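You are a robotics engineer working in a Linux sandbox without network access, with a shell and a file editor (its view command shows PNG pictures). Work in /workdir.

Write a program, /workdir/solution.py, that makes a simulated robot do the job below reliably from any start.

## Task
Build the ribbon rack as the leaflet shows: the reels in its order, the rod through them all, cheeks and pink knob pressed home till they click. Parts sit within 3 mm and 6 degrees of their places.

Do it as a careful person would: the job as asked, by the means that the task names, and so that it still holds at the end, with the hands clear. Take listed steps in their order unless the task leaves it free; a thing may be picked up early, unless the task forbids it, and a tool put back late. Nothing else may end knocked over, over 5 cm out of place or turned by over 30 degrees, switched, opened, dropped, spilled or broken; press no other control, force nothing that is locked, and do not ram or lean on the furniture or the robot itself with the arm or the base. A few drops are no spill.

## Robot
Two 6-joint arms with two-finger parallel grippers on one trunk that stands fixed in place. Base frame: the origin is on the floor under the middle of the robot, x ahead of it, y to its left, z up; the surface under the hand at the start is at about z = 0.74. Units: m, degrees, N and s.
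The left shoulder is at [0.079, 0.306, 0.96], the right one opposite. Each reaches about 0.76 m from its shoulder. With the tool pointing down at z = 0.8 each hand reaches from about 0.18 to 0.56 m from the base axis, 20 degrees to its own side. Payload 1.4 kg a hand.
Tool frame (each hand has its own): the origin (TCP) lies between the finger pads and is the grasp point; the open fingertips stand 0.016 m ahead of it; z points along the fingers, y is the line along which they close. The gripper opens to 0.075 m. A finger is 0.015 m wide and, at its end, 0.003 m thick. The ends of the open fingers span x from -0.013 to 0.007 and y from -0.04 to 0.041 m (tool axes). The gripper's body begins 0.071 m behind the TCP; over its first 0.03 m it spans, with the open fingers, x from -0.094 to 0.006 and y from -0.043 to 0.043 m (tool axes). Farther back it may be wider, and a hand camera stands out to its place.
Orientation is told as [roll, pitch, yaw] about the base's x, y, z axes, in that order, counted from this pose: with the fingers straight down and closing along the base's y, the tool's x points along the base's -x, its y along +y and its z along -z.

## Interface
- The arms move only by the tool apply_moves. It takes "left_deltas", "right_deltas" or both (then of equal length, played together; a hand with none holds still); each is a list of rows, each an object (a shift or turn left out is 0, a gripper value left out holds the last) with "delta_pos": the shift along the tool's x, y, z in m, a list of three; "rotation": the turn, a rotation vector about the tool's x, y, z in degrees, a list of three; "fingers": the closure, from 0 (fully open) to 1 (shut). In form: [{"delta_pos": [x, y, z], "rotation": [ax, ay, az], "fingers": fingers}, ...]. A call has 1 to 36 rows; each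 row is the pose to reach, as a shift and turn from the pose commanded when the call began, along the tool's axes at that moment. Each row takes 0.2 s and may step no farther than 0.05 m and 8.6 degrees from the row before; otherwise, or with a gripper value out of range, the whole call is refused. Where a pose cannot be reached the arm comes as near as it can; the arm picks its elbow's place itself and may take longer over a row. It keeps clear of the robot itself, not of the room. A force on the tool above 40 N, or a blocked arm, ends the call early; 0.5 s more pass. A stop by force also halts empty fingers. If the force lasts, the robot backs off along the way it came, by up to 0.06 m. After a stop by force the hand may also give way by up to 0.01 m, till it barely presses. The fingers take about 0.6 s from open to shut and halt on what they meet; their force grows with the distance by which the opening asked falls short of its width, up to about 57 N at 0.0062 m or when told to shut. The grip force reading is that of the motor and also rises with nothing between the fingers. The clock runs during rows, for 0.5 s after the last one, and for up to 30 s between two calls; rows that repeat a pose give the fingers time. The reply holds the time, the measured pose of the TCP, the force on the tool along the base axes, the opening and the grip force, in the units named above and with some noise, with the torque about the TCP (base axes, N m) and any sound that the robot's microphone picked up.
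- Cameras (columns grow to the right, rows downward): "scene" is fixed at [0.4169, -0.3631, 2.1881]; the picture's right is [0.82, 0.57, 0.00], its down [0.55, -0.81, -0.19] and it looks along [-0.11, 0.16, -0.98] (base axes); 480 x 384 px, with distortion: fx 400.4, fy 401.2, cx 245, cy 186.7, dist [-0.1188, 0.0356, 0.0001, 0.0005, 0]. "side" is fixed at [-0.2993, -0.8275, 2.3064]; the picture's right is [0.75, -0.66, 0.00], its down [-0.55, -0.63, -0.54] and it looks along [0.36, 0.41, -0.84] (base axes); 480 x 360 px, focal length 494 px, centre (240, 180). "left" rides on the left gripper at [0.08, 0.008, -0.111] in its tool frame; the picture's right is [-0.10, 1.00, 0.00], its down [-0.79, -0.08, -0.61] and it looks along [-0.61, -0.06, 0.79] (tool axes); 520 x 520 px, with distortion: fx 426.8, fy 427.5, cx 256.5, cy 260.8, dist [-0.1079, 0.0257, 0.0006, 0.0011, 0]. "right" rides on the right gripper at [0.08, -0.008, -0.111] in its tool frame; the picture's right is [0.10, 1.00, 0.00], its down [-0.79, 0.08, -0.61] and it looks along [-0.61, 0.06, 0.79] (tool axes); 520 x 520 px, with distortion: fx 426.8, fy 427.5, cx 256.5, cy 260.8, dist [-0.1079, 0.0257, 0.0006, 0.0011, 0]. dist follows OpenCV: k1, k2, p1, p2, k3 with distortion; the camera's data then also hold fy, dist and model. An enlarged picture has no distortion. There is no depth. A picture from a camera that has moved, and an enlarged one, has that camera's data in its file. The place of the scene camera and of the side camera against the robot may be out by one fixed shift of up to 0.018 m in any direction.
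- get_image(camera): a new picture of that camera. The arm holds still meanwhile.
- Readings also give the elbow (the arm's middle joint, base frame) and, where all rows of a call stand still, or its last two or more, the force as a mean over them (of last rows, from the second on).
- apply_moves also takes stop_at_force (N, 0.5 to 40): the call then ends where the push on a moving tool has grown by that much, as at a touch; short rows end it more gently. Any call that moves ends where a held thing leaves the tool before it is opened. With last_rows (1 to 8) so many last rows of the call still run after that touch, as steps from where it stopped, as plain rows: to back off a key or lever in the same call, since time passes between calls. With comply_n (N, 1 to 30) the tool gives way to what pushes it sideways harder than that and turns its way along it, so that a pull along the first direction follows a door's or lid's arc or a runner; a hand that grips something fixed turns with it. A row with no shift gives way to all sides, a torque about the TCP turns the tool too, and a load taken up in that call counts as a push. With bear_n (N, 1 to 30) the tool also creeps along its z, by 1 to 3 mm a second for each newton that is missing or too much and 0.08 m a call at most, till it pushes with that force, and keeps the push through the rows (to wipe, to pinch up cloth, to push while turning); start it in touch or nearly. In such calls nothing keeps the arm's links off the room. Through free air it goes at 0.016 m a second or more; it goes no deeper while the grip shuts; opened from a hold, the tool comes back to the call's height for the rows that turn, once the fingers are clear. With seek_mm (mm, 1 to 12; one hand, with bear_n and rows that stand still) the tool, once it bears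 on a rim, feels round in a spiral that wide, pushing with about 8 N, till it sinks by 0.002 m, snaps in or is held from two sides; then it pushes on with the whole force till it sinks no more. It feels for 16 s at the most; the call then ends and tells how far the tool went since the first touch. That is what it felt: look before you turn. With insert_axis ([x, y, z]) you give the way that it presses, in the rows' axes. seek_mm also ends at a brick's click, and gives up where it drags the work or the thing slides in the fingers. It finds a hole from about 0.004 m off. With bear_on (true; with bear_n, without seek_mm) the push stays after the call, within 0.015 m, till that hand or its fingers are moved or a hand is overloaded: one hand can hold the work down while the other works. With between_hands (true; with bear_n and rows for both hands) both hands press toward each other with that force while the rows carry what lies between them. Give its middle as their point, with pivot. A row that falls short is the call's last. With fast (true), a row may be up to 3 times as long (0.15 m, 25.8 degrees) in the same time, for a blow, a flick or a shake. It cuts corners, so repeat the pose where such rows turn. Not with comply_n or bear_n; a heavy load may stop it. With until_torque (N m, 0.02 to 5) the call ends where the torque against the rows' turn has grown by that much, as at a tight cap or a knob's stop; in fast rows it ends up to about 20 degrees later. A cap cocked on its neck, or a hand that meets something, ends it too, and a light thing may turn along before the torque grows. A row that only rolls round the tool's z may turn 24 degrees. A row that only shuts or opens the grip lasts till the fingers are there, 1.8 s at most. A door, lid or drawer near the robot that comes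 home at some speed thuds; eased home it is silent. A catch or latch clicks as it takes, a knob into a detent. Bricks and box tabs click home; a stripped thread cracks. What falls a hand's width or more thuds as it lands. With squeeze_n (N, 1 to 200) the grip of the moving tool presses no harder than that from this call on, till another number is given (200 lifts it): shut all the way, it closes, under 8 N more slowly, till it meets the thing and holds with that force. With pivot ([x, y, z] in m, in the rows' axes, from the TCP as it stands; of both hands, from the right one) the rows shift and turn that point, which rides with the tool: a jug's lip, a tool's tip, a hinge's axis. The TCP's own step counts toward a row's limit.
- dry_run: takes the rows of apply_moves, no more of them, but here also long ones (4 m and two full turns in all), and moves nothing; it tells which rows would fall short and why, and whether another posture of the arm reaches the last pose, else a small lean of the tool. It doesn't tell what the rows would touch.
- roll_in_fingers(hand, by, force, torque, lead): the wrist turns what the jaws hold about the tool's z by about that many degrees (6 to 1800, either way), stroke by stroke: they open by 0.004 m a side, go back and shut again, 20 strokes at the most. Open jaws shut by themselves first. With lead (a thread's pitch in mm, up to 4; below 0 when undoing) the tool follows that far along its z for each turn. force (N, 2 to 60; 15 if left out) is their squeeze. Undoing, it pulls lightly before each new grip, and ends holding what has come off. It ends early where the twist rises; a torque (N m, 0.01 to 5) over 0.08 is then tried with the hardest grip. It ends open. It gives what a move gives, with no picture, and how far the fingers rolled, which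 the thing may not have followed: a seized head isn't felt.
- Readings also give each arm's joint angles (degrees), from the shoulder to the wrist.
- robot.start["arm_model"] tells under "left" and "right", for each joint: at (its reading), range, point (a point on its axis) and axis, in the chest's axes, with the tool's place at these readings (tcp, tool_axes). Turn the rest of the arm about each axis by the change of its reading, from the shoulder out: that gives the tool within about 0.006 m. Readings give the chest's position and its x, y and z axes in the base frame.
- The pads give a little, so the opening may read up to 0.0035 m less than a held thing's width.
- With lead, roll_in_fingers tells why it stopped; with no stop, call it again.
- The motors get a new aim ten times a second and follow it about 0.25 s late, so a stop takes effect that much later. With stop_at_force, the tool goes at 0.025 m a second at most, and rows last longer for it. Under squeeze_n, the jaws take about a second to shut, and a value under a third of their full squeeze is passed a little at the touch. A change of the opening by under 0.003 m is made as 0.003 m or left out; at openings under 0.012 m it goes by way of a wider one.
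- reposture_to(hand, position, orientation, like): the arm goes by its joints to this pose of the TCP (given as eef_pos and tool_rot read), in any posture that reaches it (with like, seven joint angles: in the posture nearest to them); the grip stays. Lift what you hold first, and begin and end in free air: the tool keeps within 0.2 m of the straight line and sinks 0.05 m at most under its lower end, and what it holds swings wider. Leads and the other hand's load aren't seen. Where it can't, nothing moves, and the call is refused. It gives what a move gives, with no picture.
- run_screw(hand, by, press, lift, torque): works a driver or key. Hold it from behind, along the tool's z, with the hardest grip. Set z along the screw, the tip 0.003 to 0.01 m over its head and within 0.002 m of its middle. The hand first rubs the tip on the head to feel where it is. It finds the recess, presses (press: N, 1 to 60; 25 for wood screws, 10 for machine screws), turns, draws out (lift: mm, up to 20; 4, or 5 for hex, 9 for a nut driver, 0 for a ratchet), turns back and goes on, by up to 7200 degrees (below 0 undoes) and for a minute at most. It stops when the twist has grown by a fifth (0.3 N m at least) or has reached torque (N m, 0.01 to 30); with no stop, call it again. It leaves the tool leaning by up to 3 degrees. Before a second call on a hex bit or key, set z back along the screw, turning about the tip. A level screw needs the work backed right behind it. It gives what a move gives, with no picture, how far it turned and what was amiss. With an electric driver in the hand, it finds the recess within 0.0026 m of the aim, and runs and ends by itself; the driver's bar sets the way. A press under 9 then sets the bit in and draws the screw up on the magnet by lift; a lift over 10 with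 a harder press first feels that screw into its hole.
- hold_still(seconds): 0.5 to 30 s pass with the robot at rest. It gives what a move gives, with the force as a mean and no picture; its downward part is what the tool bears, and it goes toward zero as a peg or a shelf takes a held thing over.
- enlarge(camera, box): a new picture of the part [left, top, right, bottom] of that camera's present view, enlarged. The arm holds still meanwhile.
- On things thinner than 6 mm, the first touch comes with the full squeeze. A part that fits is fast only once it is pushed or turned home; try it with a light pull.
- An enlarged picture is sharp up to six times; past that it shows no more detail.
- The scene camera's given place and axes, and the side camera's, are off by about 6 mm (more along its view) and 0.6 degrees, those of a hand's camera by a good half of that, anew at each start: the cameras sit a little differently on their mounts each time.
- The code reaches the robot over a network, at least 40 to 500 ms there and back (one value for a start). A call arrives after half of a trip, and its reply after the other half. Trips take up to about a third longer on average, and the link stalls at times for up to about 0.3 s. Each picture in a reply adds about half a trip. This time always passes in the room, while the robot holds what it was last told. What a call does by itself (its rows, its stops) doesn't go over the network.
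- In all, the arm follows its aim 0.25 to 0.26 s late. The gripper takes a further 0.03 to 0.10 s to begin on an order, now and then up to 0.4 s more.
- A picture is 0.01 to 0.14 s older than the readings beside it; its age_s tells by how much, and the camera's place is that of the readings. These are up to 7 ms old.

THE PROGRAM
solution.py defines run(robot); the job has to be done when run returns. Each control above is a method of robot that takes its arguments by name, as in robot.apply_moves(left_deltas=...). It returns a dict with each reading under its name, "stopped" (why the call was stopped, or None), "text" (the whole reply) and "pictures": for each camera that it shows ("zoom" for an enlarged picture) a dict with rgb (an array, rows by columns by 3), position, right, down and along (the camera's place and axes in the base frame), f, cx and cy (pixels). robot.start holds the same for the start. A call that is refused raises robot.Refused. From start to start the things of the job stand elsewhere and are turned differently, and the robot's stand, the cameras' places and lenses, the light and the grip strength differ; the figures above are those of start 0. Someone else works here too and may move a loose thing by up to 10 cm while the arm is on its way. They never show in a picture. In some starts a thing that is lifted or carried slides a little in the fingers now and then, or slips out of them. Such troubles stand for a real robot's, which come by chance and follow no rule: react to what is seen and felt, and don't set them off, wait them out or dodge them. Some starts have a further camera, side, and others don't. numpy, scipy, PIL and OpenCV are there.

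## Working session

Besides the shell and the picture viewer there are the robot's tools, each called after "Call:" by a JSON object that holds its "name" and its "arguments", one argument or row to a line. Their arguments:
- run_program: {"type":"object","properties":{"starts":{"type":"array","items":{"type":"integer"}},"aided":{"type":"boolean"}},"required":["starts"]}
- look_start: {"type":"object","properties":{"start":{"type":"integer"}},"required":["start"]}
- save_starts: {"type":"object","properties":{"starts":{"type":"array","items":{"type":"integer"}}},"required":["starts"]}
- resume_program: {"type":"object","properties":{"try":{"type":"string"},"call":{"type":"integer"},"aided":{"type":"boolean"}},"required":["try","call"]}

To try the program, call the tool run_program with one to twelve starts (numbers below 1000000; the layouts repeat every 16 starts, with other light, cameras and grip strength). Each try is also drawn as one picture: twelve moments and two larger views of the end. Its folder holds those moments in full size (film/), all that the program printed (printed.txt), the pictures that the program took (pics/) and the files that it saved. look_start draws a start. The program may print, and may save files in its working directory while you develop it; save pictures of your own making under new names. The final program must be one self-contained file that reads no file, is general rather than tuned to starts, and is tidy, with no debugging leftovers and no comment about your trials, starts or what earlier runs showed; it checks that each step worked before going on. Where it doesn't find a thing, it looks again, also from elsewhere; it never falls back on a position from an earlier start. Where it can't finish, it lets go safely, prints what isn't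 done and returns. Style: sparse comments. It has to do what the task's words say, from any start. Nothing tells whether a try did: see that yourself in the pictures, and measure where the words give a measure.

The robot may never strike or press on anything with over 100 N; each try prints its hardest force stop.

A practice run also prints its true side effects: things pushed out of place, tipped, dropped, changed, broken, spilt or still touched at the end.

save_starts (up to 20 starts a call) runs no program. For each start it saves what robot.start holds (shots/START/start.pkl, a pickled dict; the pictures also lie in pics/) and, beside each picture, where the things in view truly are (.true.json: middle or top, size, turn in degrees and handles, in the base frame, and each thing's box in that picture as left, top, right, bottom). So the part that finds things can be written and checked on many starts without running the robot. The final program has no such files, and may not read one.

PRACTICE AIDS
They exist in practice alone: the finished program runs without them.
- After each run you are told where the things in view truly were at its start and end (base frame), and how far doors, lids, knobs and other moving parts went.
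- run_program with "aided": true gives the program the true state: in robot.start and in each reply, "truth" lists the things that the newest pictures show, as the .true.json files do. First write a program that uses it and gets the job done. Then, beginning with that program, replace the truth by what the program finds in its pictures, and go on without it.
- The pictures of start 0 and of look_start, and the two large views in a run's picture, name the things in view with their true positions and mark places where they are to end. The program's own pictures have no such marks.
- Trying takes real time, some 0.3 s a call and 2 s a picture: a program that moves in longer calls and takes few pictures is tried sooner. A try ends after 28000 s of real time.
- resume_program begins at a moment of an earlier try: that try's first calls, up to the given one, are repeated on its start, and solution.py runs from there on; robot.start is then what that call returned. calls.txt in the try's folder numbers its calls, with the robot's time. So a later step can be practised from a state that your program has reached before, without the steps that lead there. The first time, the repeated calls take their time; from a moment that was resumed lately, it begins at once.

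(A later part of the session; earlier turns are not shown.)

```bash
cd /workdir/dev && mkdir -p old/v036 && cp geo.py shapes.py see.py kin.py world.py find.py arm.py room.py cell.py job.py dbg.py old/v036/ && cat geo.py shapes.py see.py kin.py
```

```text
import re
from contextlib import suppress
from functools import lru_cache
from itertools import accumulate

import numpy as np
import cv2
from scipy.spatial import ConvexHull
from scipy.spatial.transform import Rotation

MM = 0.001
DEG = np.pi / 180
X, Y, Z = np.eye(3)


# ---------------------------------------------------------------- geometry

def unit(v):
    return np.asarray(v, float) / np.linalg.norm(v)


def turn(vector):
    return cv2.Rodrigues(np.asarray(vector, float))[0]


def turn_of(matrix):
    return Rotation.from_matrix(matrix[:3, :3]).as_rotvec()


def pose(position=(0, 0, 0), rotation=None):
    T = np.eye(4)
    T[:3, 3] = position
    if rotation is not None:
        T[:3, :3] = rotation
    return T


def inv(T):
    return pose(-T[:3, :3].T @ T[:3, 3], T[:3, :3].T)


def apply(T, points):
    return np.asarray(points, float) @ T[:3, :3].T + T[:3, 3]


def spin(axis, degrees):
    return pose(rotation=turn(unit(axis) * degrees * DEG))


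def flat(x, y, yaw, z=0.0):
    return pose((x, y, z), turn(Z * yaw))


def yaw_of(T):
    return np.arctan2(T[1, 0] - T[0, 1], T[0, 0] + T[1, 1])


def nudge(step):
    return pose(step[:3], turn(step[3:]))


def gap_of(A, B):
    """Shift and turn from pose A to pose B, along A's axes."""
    D = inv(A) @ B
    return np.r_[D[:3, 3], turn_of(D)]


def adjoint(T):
    R = T[:3, :3]
    return np.block([[R, np.cross(T[:3, 3], R.T).T], [np.zeros((3, 3)), R]])


def at(x=0.0, y=0.0, z=0.0):
    return pose(np.array([x, y, z]) * MM)


def square_up(matrix):
    U, _, V = np.linalg.svd(matrix)
    return U @ V


class Solid:
    """A convex piece of one material, less any convex holes."""

    def __init__(self, points, material, holes=(), tracked=True):
        self.points = np.asarray(points, float) * MM
        self.material, self.holes, self.tracked = material, holes, tracked
        hull = ConvexHull(self.points)
        planes = hull.equations
        self.planes = planes[np.unique(planes.round(5) + 0.0, axis=0, return_index=True)[1]]
        ends, normals = [], []
        for i, (corners, around) in enumerate(zip(hull.simplices, hull.neighbors)):
            for k, j in enumerate(around):
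                if j > i and planes[i, :3] @ planes[j, :3] < 0.9999:
                    ends.append(self.points[np.delete(corners, k)])
                    normals.append([planes[i, :3], planes[j, :3]])
        self.ends, self.normals = np.array(ends), np.array(normals)
        self.sharp = (self.normals[:, 0] * self.normals[:, 1]).sum(1) < 0.85
        self.centre = (self.points.min(0) + self.points.max(0)) / 2
        self.radius = np.linalg.norm(self.points - self.centre, axis=1).max()

    def span(self, eye, rays):
        rate = rays @ self.planes[:, :3].T
        rate[np.abs(rate) < 1e-12] = 1e-12
        t = -(self.planes[:, :3] @ eye + self.planes[:, 3]) / rate
        enter, leave = np.where(rate < 0, t, -np.inf), np.where(rate > 0, t, np.inf)
        return enter.max(1), leave.min(1), self.planes[enter.argmax(1), :3], self.planes[leave.argmin(1), :3]

    def cast(self, eye, rays):
        near, far, normal, _ = self.span(eye, rays)
        for hole in self.holes:
            h_near, h_far, _, h_normal = hole.span(eye, rays)
            inside = (h_near <= near + 1e-6) & (near < h_far)
            near = np.where(inside, h_far, near)
            normal = np.where(inside[:, None], -h_normal, normal)
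        return np.where((near < far - 1e-6) & (near > 0), near, np.inf), normal

    def outline(self, eye):
        facing = ((eye - self.ends[:, :1]) * self.normals).sum(2) > 0
        keep = np.where(self.sharp, facing.any(1), facing[:, 0] != facing[:, 1])
        return np.concatenate([self.ends[keep]] + [h.ends[h.sharp] for h in self.holes])


def box(x, y, z):
    return [(a, b, c) for a in x for b in y for c in z]


def slab(profile, y):
    """An x-z profile drawn out along y."""
    return [(a, b, c) for a, c in profile for b in y]


def lathe(profile, sides=32):
    """A profile of (y, radius) turned about y."""
    angles = np.arange(sides) * 2 * np.pi / sides
    return [(r * np.cos(a), y, r * np.sin(a)) for y, r in profile for a in angles]


def both(half):
    return -half, half
# ---------------------------------------------------------------- the kit, in mm
# Axes of the base and the boards: x away from the robot, y to the left, z up from the table.
# Every part has its origin on the rod's axis, which is its y.

COLOURS = {'table': (185, 168, 135), 'felt': (92, 100, 110), 'pine': (200, 160, 105), 'walnut': (115, 75, 52),
           'ruler': (215, 195, 100), 'pink': (200, 85, 115), 'card': (200, 195, 180), 'hand': (48, 48, 48),
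           'red': (172, 60, 58), 'yellow': (215, 173, 60), 'green': (84, 146, 92), 'blue': (76, 115, 175),
           'purple': (123, 86, 148), 'unknown': (170, 160, 140), 'masked': (128, 128, 128)}
MATERIALS = list(COLOURS)
TONES = np.log(np.array(list(COLOURS.values())) + 8.0)

TABLE_Z = 0.74
ORDER = ['red', 'yellow', 'green', 'blue', 'purple']
AXIS_Z, SLOT_Y, PITCH = 51, 89, 33.9
CRADLES = {'red': (60, -75), 'purple': (60, 0), 'green': (60, 75), 'yellow': (-60, -40), 'blue': (-60, 40)}


def shifted(points, x=0, y=0, z=0):
    return np.array(points, float) + [x, y, z]


def bore(y0, y1, radius, material):
    return Solid(lathe([(min(y0, y1) - 0.001, radius), (max(y0, y1) + 0.001, radius)], 20), material)


def base_solids():
    slots = [Solid(box(both(13.3), (s * 83.7, s * 94.3), (7, 20.001)), 'walnut') for s in (-1, 1)]
    wedges = [slab([(s * 7.7, 20), (s * 21, 30.8), (s * 25.2, 30.8), (s * 25.2, 20)], both(83.4)) for s in (-1, 1)]
    dividers = [shifted(box(both(20), both(1.5), (20, 39)), y=k * PITCH) for k in (-1.5, -0.5, 0.5, 1.5)]
    return [Solid(box(both(55), both(115), (3, 20)), 'walnut', slots),
            Solid(box((-51, -37), both(101.5), (20, 20.2)), 'ruler')] + [Solid(p, 'walnut') for p in wedges + dividers]


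def board_solids():
    return [Solid(box(both(135), both(135), (0, 8)), 'pine'), Solid(box(both(130), both(130), (8, 8.3)), 'felt')]


def frame_board_solids():
    slots = [Solid(shifted(box(both(13.8), both(5.8), (9, 22.301)), 60, y), 'walnut') for y in (-50, 50)]
    return board_solids() + [Solid(box((30, 90), both(85), (8, 22.3)), 'walnut', slots),
                             Solid(box((-25, 1), (-75, -45), (8, 16)), 'walnut', tracked=False)] + \
        [Solid(shifted(box(both(10), both(5), (8, 32)), -90, y), 'walnut') for y in (-75, 60)]


def reel_board_solids():
    solids = board_solids()
    for x, y in CRADLES.values():
        for s in (-1, 1):
            solids += [Solid(shifted(box(both(23), (s * 15.5, s * 18.7), (8, 26)), x, y), 'walnut'),
                       Solid(shifted(box((s * 17, s * 25), both(15.5), (8, 18)), x, y), 'walnut', tracked=False)]
    return solids


def cheek_solids():
    arc = [(24 * np.cos(a), 21 * np.sin(a)) for a in np.linspace(0, np.pi, 11)]
    return [Solid(slab(arc + [(-24, -31), (24, -31)], both(4.9)), 'pine', [bore(-4.9, 4.9, 6, 'pine')]),
            Solid(box(both(13), both(4.9), (-43, -31)), 'pine')]


def reel_solids(colour):
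    def disc(y0, y1, radius, material, hole):
        return Solid(lathe([(y0, radius), (y1, radius)]), material, [bore(y0, y1, hole, material)])
    return [disc(-13.4, 13.4, 25.5, colour, 8)] + \
        [solid for s in (-1, 1) for solid in (disc(s * 13.4, s * 15, 26, 'card', 8), disc(s * 15, s * 15.1, 21, colour, 12.5))]


def rod_solids():
    return [Solid(lathe([(-216.5, 2.7), (-207.5, 5), (-11, 5)], 20), 'pine'),
            Solid(lathe([(-11, 10.5), (-9.5, 12), (7.5, 12), (10.5, 9)], 24), 'pine')]


def knob_solids():
    holes = [bore(-5, 10.8, 5, 'pink'), Solid(lathe([(10.8, 5), (12.001, 6.2)], 20), 'pink')]
    return [Solid(lathe([(-12, 9.2), (-9.2, 12), (10, 12), (12, 10)], 24), 'pink', holes)]


@lru_cache(maxsize=None)
def hand_solids(gap, mirror):
    """The gripper in its tool frame; only the fingers' outlines are exact."""
    rings = [box((-6.2, 5.8), (0, 2.8), (16,)), box((-26.2, 5.9), (0, 7.5), (-10.8,)),
             box((-72, 6.4), (5, 23.5), (-50.6,)), box((-86.7, 6.6), (4.6, 24.7), (-61.5,))]
    fingers = [Solid(shifted(a + b, y=gap / 2) * [1, s, 1], 'hand') for s in (-1, 1) for a, b in zip(rings, rings[1:])]
    return fingers + [Solid(shifted(box((-20, 4.6), (-35.1, 24.7), (-69, -61.9)), y=gap / 2) * [1, mirror, 1], 'hand'),
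                      Solid(box((-94, -2.2), both(48), (-90, -69)), 'hand', tracked=False),
                      Solid(box((-80, -8), both(36), (-200, -90)), 'masked', tracked=False)]




# ---------------------------------------------------------------- seeing

class View:
    """A picture with its lens; T is the camera's place as the robot reports it."""

    def __init__(self, picture, camera=None):
        self.camera = camera
        self.rgb = np.asarray(picture['rgb'])
        self.height, self.width = self.rgb.shape[:2]
        self.f = np.array([picture['f'], picture.get('fy', picture['f'])], float)
        self.c = np.array([picture['cx'], picture['cy']], float) - 0.5
        self.dist = np.array(picture.get('dist', np.zeros(5)), float)
        self.T = pose(picture['position'], square_up(np.array([picture[k] for k in ('right', 'down', 'along')]).T))
        self.smooth = cv2.GaussianBlur(self.rgb.astype(np.float32), (0, 0), 0.8)

    def project(self, points):
        """Pixels of points given in the camera's frame."""
        x, y = np.moveaxis(points[..., :2] / np.maximum(points[..., 2:], 1e-3), -1, 0)
        k1, k2, p1, p2, _ = self.dist
        r2 = np.minimum(x * x + y * y, 1.5)
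        gain = 1 + k1 * r2 + k2 * r2 * r2
        return np.stack([x * gain + 2 * p1 * x * y + p2 * (r2 + 2 * x * x),
                         y * gain + 2 * p2 * x * y + p1 * (r2 + 2 * y * y)], -1) * self.f + self.c

    def rays(self, pixels):
        pixels = np.asarray(pixels, float)
        points = np.concatenate([(pixels - self.c) / self.f, np.ones(pixels.shape[:-1] + (1,))], -1)
        for _ in range(6):
            points[..., :2] += (pixels - self.project(points)) / self.f
        return points / np.linalg.norm(points, axis=-1, keepdims=True)

    def inside(self, pixels, margin=0):
        return ((pixels >= margin) & (pixels <= np.array([self.width, self.height]) - 1 - margin)).all(-1)

    def colours(self, pixels):
        grid = pixels.reshape(len(pixels), -1, 2).astype(np.float32)
        found = cv2.remap(self.smooth, grid[..., 0], grid[..., 1], cv2.INTER_LINEAR, borderMode=cv2.BORDER_REPLICATE)
        return found.reshape(pixels.shape[:-1] + (3,))


def cast(bodies, rays):
    """Depth, normal and material met by rays; bodies are (solids, pose in the camera's frame)."""
    depth, normals = np.full(len(rays), np.inf), np.zeros((len(rays), 3))
    material = np.full(len(rays), MATERIALS.index('unknown'))
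    for solids, T in bodies:
        eye, local = inv(T)[:3, 3], rays @ T[:3, :3]
        for solid in solids:
            to = solid.centre - eye
            near = np.flatnonzero(to @ to - (local @ to) ** 2 < solid.radius ** 2)
            if len(near):
                t, normal = solid.cast(eye, local[near])
                first = t < depth[near]
                hit = near[first]
                depth[hit], normals[hit] = t[first], normal[first] @ T[:3, :3].T
                material[hit] = MATERIALS.index(solid.material)
    return depth, normals, material


def dimmed(tones, share):
    """Logarithmic colours in which brightness, which shadows change, counts for less by this share."""
    return tones - share * (tones @ np.full((3, 1), 1 / 3, np.float32))


def likeness(before, after, change, vague, share):
    """How much the steps between two colours are like the expected ones, from 0 to 1; one row for each edge point."""
    step = dimmed(np.log((after + 8) / (before + 8)), share[:, None, None].astype(np.float32))
    size = np.sqrt(np.einsum('nkc,nkc->nk', step, step))
    match = np.einsum('nkc,nc->nk', step, change.astype(np.float32)) / np.maximum(size, 1e-6)
    size = size * np.where(vague[:, None], 0.7, np.clip((match - 0.1) / 0.6, 0, 1))
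    return size ** 2 / (size ** 2 + 0.14 ** 2)


def offset_slopes(view, points, normals):
    n = normals * view.f
    return np.c_[n, -(n * points[:, :2]).sum(1) / points[:, 2]] / points[:, 2:]


class Edges:
    """Points on the edges of one body that should show in a view, with the change of colour across each."""

    def __init__(self, view, solids, T, others, up, spacing=5):
        self.view = view
        eye = inv(T)[:3, 3]
        ends = np.concatenate([s.outline(eye) for s in solids if s.tracked])
        seen = apply(T, ends)
        ahead = (seen[..., 2] > 0.01).any(1)
        ends, seen = ends[ahead], seen[ahead]
        length = np.linalg.norm(np.cross(seen[:, 0], seen[:, 1]), axis=1) / (seen.mean(1) ** 2).sum(1) * view.f[0]
        total = np.cumsum(np.minimum(length, 4000))
        marks = np.arange(spacing / 2, total[-1] if len(total) else 0, spacing)
        index = np.searchsorted(total, marks)
        part = (total[index] - marks) / np.minimum(length, 4000)[index]
        tangent = ends[index, 1] - ends[index, 0]
        points = ends[index, 0] + tangent * part[:, None]
        seen = apply(T, points)
        keep = view.inside(view.project(seen), -40) & (seen[:, 2] > 0.02)
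        self.points, self.tangent, seen = points[keep], tangent[keep], seen[keep]
        pixels, normal = self.place(T)
        reach = np.linalg.norm(seen, axis=1)
        sides = view.rays(pixels + np.array([-0.3, 0.3, -2.5, 2.5])[:, None, None] * normal)
        depth, normals, material = (a.reshape(4, len(pixels), *a.shape[1:])
                                    for a in cast([(solids, T)] + others, sides.reshape(-1, 3)))
        shade = np.log(0.62 + 0.38 * normals @ up)
        slack = 0.2 * MM + 1.5 * reach / view.f[0]
        behind = (np.minimum(depth, 9) - reach)[:2] * np.maximum(np.abs((normals * sides).sum(2))[:2], 0.06)
        keep = (np.abs(behind) < slack).any(0) & (behind > -2 * slack).all(0)
        flatness = (normals[0] * normals[1]).sum(1) * (material[0] == material[1])
        keep &= flatness < 0.85
        plain = TONES[material]
        keep &= (np.linalg.norm(plain[:2] - plain[2:], axis=2) <= 0.4 * np.linalg.norm(plain[0] - plain[1], axis=1)).all(0)
        keep &= (material != MATERIALS.index('masked')).all(0)
        unknown = (material[:2] == MATERIALS.index('unknown')).any(0)
        hue = np.linalg.norm(dimmed(plain[1] - plain[0], 1), axis=1)
        # Between things of like brightness, shading hides the edge and only the hue shows it.
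        by_hue = hue > np.maximum(np.abs((plain[1] - plain[0]).mean(1)) / 0.6, 0.17)
        share = np.where(by_hue, 0.92, np.minimum(3 * hue, 0.7)) * ~unknown
        change = dimmed(plain[1] - plain[0] + ((shade[1] - shade[0]) * (1 - share))[:, None], share[:, None])
        size = np.linalg.norm(change, axis=1)
        vague = unknown | (flatness > 0.5) | (size < 0.25 - 0.2 * share)
        self.points, self.tangent = self.points[keep], self.tangent[keep]
        self.change = (change / np.maximum(size, 1e-6)[:, None])[keep]
        self.vague, self.share = vague[keep], share[keep]
        self.by_hue = (by_hue & ~vague)[keep]
        self.weight = np.where(material[0] != material[1], 1.0, 0.6)[keep]

    def place(self, T):
        pixels = self.view.project(apply(T, self.points))
        along = self.view.project(apply(T, self.points + 0.01 * self.tangent)) - pixels
        along /= np.maximum(np.linalg.norm(along, axis=1, keepdims=True), 1e-9)
        return pixels, along[:, ::-1] * [-1, 1]

    def match(self, T, reach):
        """For each point: its pixel, its normal, the offset to the nearest fitting edge and that edge's worth."""
        pixels, normal = self.place(T)
        steps = np.arange(-reach - 2, reach + 3)
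        line = pixels[:, None] + steps[None, :, None] * normal[:, None]
        side = 1.2 * normal[:, None, ::-1] * [-1, 1]
        colours = sum(self.view.colours(line + k * side) for k in (-1, 0, 1)) / 3
        slope = colours[:, 2:] - colours[:, :-2]
        hue = np.einsum('nkc,nc->nk', dimmed(slope / (colours.mean(1, keepdims=True) + 8), self.share[:, None, None]), self.change)
        slope = np.where(self.by_hue[:, None], np.maximum(hue, 0), np.linalg.norm(slope, axis=2))
        worth = likeness(colours[:, :-4], colours[:, 4:], self.change, self.vague, self.share)
        left, middle, right = slope[:, :-2], slope[:, 1:-1], slope[:, 2:]
        worth = worth * ((middle >= left) & (middle >= right) & self.view.inside(line[:, 2:-2], 2))
        best = (worth * middle ** 0.5 * np.exp(-(steps[2:-2] / (1.1 * reach)) ** 2)).argmax(1)
        a, b, c, worth = (v[np.arange(len(best)), best] for v in (left, middle, right, worth))
        offset = best - reach + np.clip(0.5 * (c - a) / np.maximum(2 * b - a - c, 1e-6), -0.5, 0.5)
        return pixels, normal, offset, worth

    def slopes(self, T, normal):
        """Change of each point's offset with a small shift and turn of the body."""
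        across = offset_slopes(self.view, apply(T, self.points), normal) @ T[:3, :3]
        return np.c_[across, np.cross(self.points, across)]


# ---------------------------------------------------------------- the arm's geometry

JOINTS = [0, 1, 3, 4, 5, 6]
DOWNWARD = np.diag([-1.0, 1.0, -1.0])


class Chain:
    def __init__(self, model, chest):
        self.rest = np.radians(model['at'])[JOINTS]
        self.limits = np.radians(model['range'])[JOINTS]
        self.points = apply(chest, np.array(model['point'])[JOINTS])
        self.axes = np.array([chest[:3, :3] @ unit(model['axis'][j]) for j in JOINTS])
        turns = np.cross(np.eye(3), self.axes[:, None])
        self.twists = np.pad(np.dstack([turns, np.cross(self.points, self.axes)]), ((0, 0), (0, 1), (0, 0)))
        self.tool = chest @ pose(model['tcp'], square_up(np.array(model['tool_axes']).T))
        tool, axes, points = self.frames(np.radians([0, 0, 0, 0, 90, 0]))
        wrist = np.r_[points[5, :2], points[4, 2]]
        self.wrist = apply(inv(tool), wrist)
        self.senses = np.sign([axes[0, 2], axes[4, 0], axes[5, 2]])
        self.pillar = points[0]
        self.links = np.diff(np.vstack([points[:4], wrist]), axis=0) @ (Z + 1j * X)

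    def frames(self, q):
        """The tool's pose, and each joint's axis with a point on it; for one posture or many."""
        angles = (q - self.rest)[..., None, None]
        moves = np.eye(4) + np.sin(angles) * self.twists + (1 - np.cos(angles)) * (self.twists @ self.twists)
        moves = np.stack(list(accumulate(np.moveaxis(moves, -3, 0), np.matmul)), -3)
        axes, points = ((moves[..., :3, :3] @ v[..., None])[..., 0] for v in (self.axes, self.points))
        return moves[..., 5, :, :] @ self.tool, axes, points + moves[..., :3, 3]

    def forward(self, q):
        return self.frames(q)[0]

    def reach(self, q):
        return (self.links @ np.exp(1j * np.cumsum(np.r_[0, q[1:4]]))).imag

    def jacobian(self, q):
        T, axes, points = self.frames(q)
        return np.cross(axes, T[..., None, :3, 3] - points).swapaxes(-1, -2)

    def solve(self, goal):
        q = self.postures(goal)
        return 2 * q - self.postures(self.forward(q))

    def postures(self, goals):
        """Joint angles for many poses at once, elbow up. Out of reach, the arm is nearly stretched and falls short."""
        wrist = goals[..., :3, :3] @ self.wrist + goals[..., :3, 3] - self.pillar
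        heading = np.arctan2(wrist[..., 1], wrist[..., 0])
        c, s = np.cos(heading)[..., None], np.sin(heading)[..., None]
        ahead, aside = c * goals[..., 0, :3] + s * goals[..., 1, :3], c * goals[..., 1, :3] - s * goals[..., 0, :3]
        pitch = np.arctan2(ahead[..., 2], goals[..., 2, 2]) % (2 * np.pi)
        shoulder, upper, fore, last = self.links
        span = wrist[..., 2] + 1j * np.hypot(wrist[..., 0], wrist[..., 1]) - shoulder - last * np.exp(1j * pitch)
        bend = np.arccos(np.clip((abs(span) ** 2 - abs(upper) ** 2 - abs(fore) ** 2) / abs(2 * upper * fore), -1, 1))
        elbow = np.maximum(bend - np.angle(fore / upper), 24 * DEG)
        lift = np.angle(span / (upper + fore * np.exp(1j * elbow)))
        return np.stack([self.senses[0] * heading, lift, elbow, pitch - lift - elbow,
                         np.pi / 2 - self.senses[1] * np.arcsin(np.clip(aside[..., 2], -1, 1)),
                         self.senses[2] * np.arctan2(aside[..., 0], aside[..., 1])], -1)
```

```bash
cd /workdir/dev && cat world.py find.py
```

```text
# ---------------------------------------------------------------- what is where

FOUND, FAINT = 0.45, 0.33  # shares of a thing's edges that show in a picture


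def doubt(mm, degrees):
    return np.r_[np.broadcast_to(mm, 3) * MM, np.broadcast_to(degrees, 3) * DEG]


def upright(mm, degrees):
    return doubt((mm, mm, 0), (0, 0, degrees))


def round_part(mm, degrees):
    return doubt(mm, (degrees, 0, degrees))


class Thing:
    """A pose on a parent. Its six errors are part of the world's one Kalman filter."""

    def __init__(self, world, name, solids=(), parent=None, local=None, errors=np.zeros(6)):
        self.world, self.name, self.solids, self.parent = world, name, solids, parent
        self.first = self.local = pose() if local is None else local
        self.slot = slice(6 * len(world.things), 6 * len(world.things) + 6)
        self.support, self.slack, self.lost = None, errors, False
        world.things.append(self)
        world.P = np.pad(world.P, (0, 6))
        self.loosen(errors)

    @property
    def T(self):
        return self.parent.T @ self.local if self.parent else self.local

    def on(self, other):
        return inv(other.T) @ self.T

    def children(self):
        return [t for t in self.world.things if t.parent is self and t.solids]

    def motion(self):
        M = self.parent.motion() if self.parent else np.zeros((6, len(self.world.P)))
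        M[:, self.slot] += adjoint(self.T)
        return M

    def motion_on(self, other):
        return adjoint(inv(self.T)) @ (self.motion() - other.motion())

    def shift(self, step):
        self.local = self.local @ nudge(step)

    def pivot(self):
        """The frame on the parent in which errors are told."""
        return self.local

    def loosen(self, errors):
        root = adjoint(inv(self.local) @ self.pivot()) * errors
        self.world.P[self.slot, self.slot] += root @ root.T

    def put(self, parent, local, errors):
        self.parent, self.local, self.slack = parent, local, errors
        self.world.P[self.slot], self.world.P[:, self.slot] = 0, 0
        self.loosen(errors)


class World:
    def __init__(self):
        self.things, self.P = [], np.zeros((0, 0))
        self.random = np.random.default_rng(0)
        self.table = Thing(self, 'table', [Solid(box(both(1500), both(1500), (-30, 0)), 'table', tracked=False)],
                           local=pose(Z * TABLE_Z), errors=doubt((0, 0, 4), 0))

    def shift(self, step):
        for thing in self.things:
            thing.shift(step[thing.slot])

    def state(self):
        return self.P.copy(), [dict(vars(thing)) for thing in self.things]

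    def restore(self, state):
        self.P = state[0].copy()
        for thing, values in zip(self.things, state[1]):
            vars(thing).update(values)

    def bodies(self, camera, without):
        return [(t.solids, t.on(camera)) for t in self.things if t is not without and t.solids]

    def update(self, H, g):
        damp = np.linalg.inv(np.eye(len(H)) + self.P @ H)
        self.shift(damp @ self.P @ g)
        self.P = damp @ self.P
        self.P = (self.P + self.P.T) / 2

    def edges(self, view, thing, spacing=5):
        return Edges(view, thing.solids, thing.on(view.camera), self.bodies(view.camera, thing), view.camera.T[2, :3], spacing)

    def search(self, view, edges):
        """Tries many states that the filter still allows and returns the step to the one that fits best."""
        values, vectors = np.linalg.eigh(self.P)
        root = vectors * np.sqrt(np.maximum(values, 0))
        points, normals, moves, marks = [], [], [], []
        for thing, e in edges.items():
            T = thing.on(view.camera)
            G = adjoint(T) @ thing.motion_on(view.camera) @ root
            points.append(apply(T, e.points))
            normals.append(e.place(T)[1])
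            moves.append(G[:3] + np.cross(G[3:].T, points[-1][:, None]).transpose(0, 2, 1))
            marks.append(np.c_[e.change, e.vague, e.weight, e.share])
        some = self.random.permutation(sum(map(len, points)))[:260]
        points, normals, moves, marks = (np.concatenate(a)[some] for a in (points, normals, moves, marks))
        across = np.einsum('ni,nik->nk', offset_slopes(view, points, normals), moves)
        _, spread, ways = np.linalg.svd(across / np.sqrt(len(points)), full_matrices=False)
        count = min(8, (spread > 0.8).sum())
        if spread[0] < 1.5:
            return np.zeros(len(root))
        spread, ways = spread[:count], ways[:count]
        moves = (moves @ ways.T).astype(np.float32)
        best, width = np.zeros((1, count)), 1.5 * spread[0]
        while width > 1:
            scatter = np.minimum(1.5, width / spread)
            tries = self.random.normal(size=(int(np.clip(400 * np.sqrt(width), 500, 2500)), count)) * scatter
            tries = np.vstack([best, tries + best[self.random.integers(len(best), size=len(tries))]])
            pixels = view.project(points[:, None].astype(np.float32) + (moves @ tries.T.astype(np.float32)).transpose(0, 2, 1))
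            side = np.clip(width / 3, 1.5, 7) * normals[:, None]
            score = likeness(view.colours(pixels - side), view.colours(pixels + side), marks[:, :3], marks[:, 3] > 0, marks[:, 5])
            score = np.where(view.inside(pixels), score, 0.2)
            score = np.average(score, 0, marks[:, 4] * (1 - 0.6 * marks[:, 3])) - 0.002 * (tries ** 2).sum(1)
            best, width = tries[np.argsort(-score)[:12]], width / 2.5
        return root @ ways.T @ best[0]

    def measure(self, view, edges, reach):
        H, g = np.zeros_like(self.P), np.zeros(len(self.P))
        floor = np.diag(doubt(0.12, 0.1) ** 2)
        for thing, e in edges.items():
            T = thing.on(view.camera)
            _, normal, offset, worth = e.match(T, reach)
            J = e.slopes(T, normal)
            w = worth * e.weight / (1 + (offset / (0.3 * reach)) ** 2) / (0.4 * reach) ** 2
            A = J.T @ (J * w[:, None])
            soft, G = np.linalg.inv(np.eye(6) + A @ floor), thing.motion_on(view.camera)
            H += G.T @ soft @ A @ G
            g += G.T @ soft @ J.T @ (w * offset)
        return H, g

    def track(self, view, group):
        """Fits a group of things to a picture. Each gets the share of its edges found, or None if it is out of view."""
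        def visible(spacing):
            found = {t: self.edges(view, t, spacing) for t in group}
            return {t: e for t, e in found.items() if len(e.points) * spacing > 30}

        for thing in group:
            thing.support = None
        edges = visible(7)
        if not edges:
            return
        total = self.search(view, edges)
        self.shift(total)
        for reaches in ((7, 5, 4), (3, 2, 2)):
            edges = visible(4)
            for reach in reaches:
                H, g = self.measure(view, edges, reach)
                step = np.linalg.solve(np.eye(len(H)) + self.P @ H, self.P @ (g + H @ total)) - total
                self.shift(step)
                total = total + step
        for thing, e in edges.items():
            _, _, offset, worth = e.match(thing.on(view.camera), 2)
            clear = e.weight * np.where(e.vague, 0.1, 1) * view.inside(e.place(thing.on(view.camera))[0], 4)
            if clear.sum() > 8:
                thing.support = np.average((np.abs(offset) < 1.5) & (worth > 0.25), weights=clear)
        H, g = self.measure(view, {t: e for t, e in edges.items() if (t.support or 0) > FOUND}, 2)
        self.shift(-total)
        self.update(H, g + H @ total)


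# ---------------------------------------------------------------- finding things anywhere on the table

CELL = 3 * MM
AREA = np.array([[0.05, 0.95], [-0.85, 0.85]])
PALETTE = np.array(list(dict(COLOURS, pine=(195, 159, 108)).values()))  # a face of pine is paler than its edge


def hues(tones, share=0.6):
    return np.ascontiguousarray(dimmed(tones, share), np.float32)


def tints(colours):
    return hues(np.log(colours + 8.0), 0.82)


def ground(height):
    x, y = np.meshgrid(np.arange(*AREA[0], CELL), np.arange(*AREA[1], CELL), indexing='ij')
    return np.stack([x, y, np.full_like(x, height)], -1)


def plan_view(view, height):
    """The picture as seen from straight above, rows along x and columns along y."""
    seen = apply(inv(view.camera.T), ground(height))
    pixels = view.project(seen)
    return np.log(view.colours(pixels) + 8), view.inside(pixels) & (seen[..., 2] > 0.03)


def portrait(things, half):
    """The first of some things and the rest on it, drawn from above on the table."""
    steps = np.arange(-half, half + 1) * CELL
    x, y = np.meshgrid(steps, steps, indexing='ij')
    rays = np.stack([x.ravel(), y.ravel(), np.full(x.size, -5.0)], -1)
    bodies = [(t.solids, pose(-5 * Z) @ t.on(things[0])) for t in things]
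    depth, _, material = cast(bodies, rays / np.linalg.norm(rays, axis=1, keepdims=True))
    material[np.isinf(depth)] = MATERIALS.index('table')
    return TONES[material].reshape(x.shape + (3,)).astype(np.float32), np.isfinite(depth).reshape(x.shape)


def likely_place(view, thing, yaws):
    """The place where a thing that lies flat on the table fits a picture best, and how well. Near its last place is likelier."""
    top, known = plan_view(view, thing.world.table.T[2, 3] + 0.018)
    half = int(max(np.linalg.norm(s.points[:, :2], axis=1).max() for s in thing.solids) / CELL) + 5
    drawn, mask = portrait([thing] + thing.children(), half)
    drawn, mask = cv2.GaussianBlur(drawn, (0, 0), 1.2), cv2.dilate(mask.astype(np.uint8), np.ones((11, 11), np.uint8))
    top = cv2.copyMakeBorder(np.where(known[..., None], top, np.median(top[known], 0)), *[half] * 4, cv2.BORDER_REPLICATE)
    top, drawn, scores = hues(top), hues(drawn), []
    for yaw in yaws:
        M = cv2.getRotationMatrix2D((half, half), yaw, 1)
        turned, inside = (cv2.warpAffine(a, M, mask.shape) for a in (drawn, mask))
        inside = inside.astype(np.float32)
        turned = (turned - turned[inside > 0].mean(0)) * inside[..., None]
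        sums = cv2.filter2D(np.dstack([top, (top ** 2).sum(2)]), -1, inside)[half:-half, half:-half]
        energy = sums[..., 3] - (sums[..., :3] ** 2).sum(2) / inside.sum()
        own = (turned ** 2).sum()
        scores.append(cv2.matchTemplate(top, turned, cv2.TM_CCORR) / np.sqrt(own * np.maximum(energy, 0.3 * own)))
    far = np.minimum(np.linalg.norm(ground(0) - thing.T[:3, 3] * [1, 1, 0], axis=-1), 0.6)
    k, i, j = np.unravel_index(np.argmax(scores - 0.5 * far), np.shape(scores))
    return flat(AREA[0, 0] + i * CELL, AREA[1, 0] + j * CELL, yaws[k] * DEG), scores[k][i, j]


def skin(solids, random):
    """Points spread over the outside of a body, with their normals and materials."""
    corners = np.concatenate([solid.points for solid in solids])
    found = []
    for eye in Rotation.random(60, random_state=random).apply(X):
        rays = random.uniform(corners.min(0), corners.max(0), (12, 3)) - eye
        rays /= np.linalg.norm(rays, axis=1, keepdims=True)
        depth, normals, material = cast([(solids, pose(-eye))], rays)
        hit = np.isfinite(depth)
        found.append((eye + rays[hit] * depth[hit, None], normals[hit], material[hit]))
    return [np.concatenate(column)[:: max(1, sum(len(f[0]) for f in found) // 250)] for column in zip(*found)]


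def carried(poses, points):
    """Points taken along by each of many poses."""
    poses = poses.astype(np.float32)
    return points.astype(np.float32) @ poses[:, :3, :3].transpose(0, 2, 1) + poses[:, None, :3, 3]


class Clues:
    """For each pixel and material: how much more it looks like that than like what is known to be there."""

    def __init__(self, view, part, stand, relief):
        self.view, self.part, self.stand, self.relief, self.eye = view, part, stand, relief, view.camera.on(stand)
        pixels = np.stack(np.meshgrid(np.arange(0, view.width, 2), np.arange(0, view.height, 2)), -1)
        rays = view.rays(pixels)
        depth, _, material = cast(part.world.bodies(view.camera, part), rays.reshape(-1, 3))
        self.depth, material = np.minimum(depth, 5).reshape(rays.shape[:2]), material.reshape(rays.shape[:2])
        self.ground = apply(view.camera.T, rays * self.depth[..., None])
        seen, palette = tints(view.smooth[::2, ::2]), tints(PALETTE)
        within, self.around = (area[relief.index(self.ground)] for area in (relief.within, relief.around))
        palette += np.median((seen - palette[material])[within], 0) if within.any() else 0
        present = (material[..., None] == np.arange(len(palette))).astype(np.uint8)
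        for k in np.flatnonzero(present[within].sum(0) > 300):
            if MATERIALS[k] not in ('card', 'pine'):
                palette[k] = np.median(seen[within & (material == k)], 0)
        apart = np.linalg.norm(seen[:, :, None] - palette, axis=-1)
        usual = np.where(cv2.dilate(present, np.ones((3, 3), np.uint8)), apart, 0.4).min(-1)
        ambient = cv2.medianBlur(np.ascontiguousarray(view.rgb[::2, ::2]), 111)
        usual = np.minimum(usual, np.linalg.norm(seen - tints(ambient), axis=-1))
        if not view.camera.parent:
            first = view.camera.overview
            change = seen - tints(first.colours(first.project(rays)))
            change = cv2.erode(np.linalg.norm(change - np.median(change, (0, 1)), axis=-1), np.ones((3, 3), np.uint8))
            usual = np.where(within, usual, np.minimum(usual, change))
        self.worth = np.tanh((usual[..., None] - apart) / 0.1)

    def spots(self, count):
        """Places on the known surfaces, the more of them where the picture looks like the part."""
        odds = cv2.GaussianBlur(self.worth[..., MATERIALS.index(self.part.solids[0].material)], (0, 0), 1.5)
        odds = np.maximum(odds * self.around, 0).ravel().astype(float) ** 3 + 1e-9
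        return self.ground.reshape(-1, 3)[self.part.world.random.choice(len(odds), count, p=odds / odds.sum())]

    def score(self, poses):
        points, normals, materials = self.part.skin
        poses = inv(self.stand.T @ self.eye) @ poses
        seen = carried(poses, points)
        reach, pixels = np.linalg.norm(seen, axis=-1), self.view.project(seen)
        facing = np.maximum(-((normals @ poses[:, :3, :3].transpose(0, 2, 1)) * seen).sum(-1) / reach, 0)
        inside = self.view.inside(pixels, 1)
        u, v = np.moveaxis(np.rint(pixels * inside[..., None] / 2).astype(int), -1, 0)
        return 4 * np.mean(facing * inside * (reach < self.depth[v, u] + 5 * MM) * self.worth[v, u, materials], 1)


def resting_pose(part, clues, spots, rest=None):
    """The pose near some spots in which a part, lying on what is there, best explains the clues; and how well.
    With a rest the part lies only in that way, without one in any."""
    random, middle, relief = part.world.random, part.middle, clues[-1].relief
    outside, size = np.vstack([part.skin[0], part.points[::3]]), np.linalg.norm(part.skin[0] - middle, axis=1).max()
    rests, axes = (part.kind.rests + [pose()], np.ones(3)) if rest is None else ([rest], Z)

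    def stirred(poses, turns, shifts):
        poses[:, :3, :3] = Rotation.from_rotvec(turns * axes).as_matrix() @ poses[:, :3, :3]
        poses[:, :3, 3] += shifts
        return poses

    poses = np.array(rests)[random.integers(len(rests), size=len(spots))]
    turns = random.uniform(-np.pi, np.pi, (len(spots), 1)) * Z + random.normal(size=spots.shape) * (random.random((len(spots), 1)) < 0.3)
    poses = stirred(poses, turns, spots - poses[:, :3, 3])
    for width in (9, 6, 4, 3, 2, 1.5, 1, 0):
        points = carried(poses, outside - middle)
        poses[:, 2, 3] += (relief.top[relief.index(points)] - points[..., 2]).max(1)
        scores = np.mean([clue.score(poses @ pose(-middle)) for clue in clues], 0)
        scores[~relief.around[relief.index(poses[:, :3, 3])]] = -1
        order = np.argsort(3 * poses[:, 2, 3] - scores)[:int(12 * width) + 1]
        if not width:
            return poses[order[0]] @ pose(-middle), scores[order[0]]
        turns, shifts = random.normal(size=(2, 1200, 3)) * width * MM
        turns[::2, :2] = 0
        turns[::6] = Z * np.pi * size
        poses = np.concatenate([poses[order], stirred(poses[random.choice(order, 1200)], turns / size, shifts)])
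```

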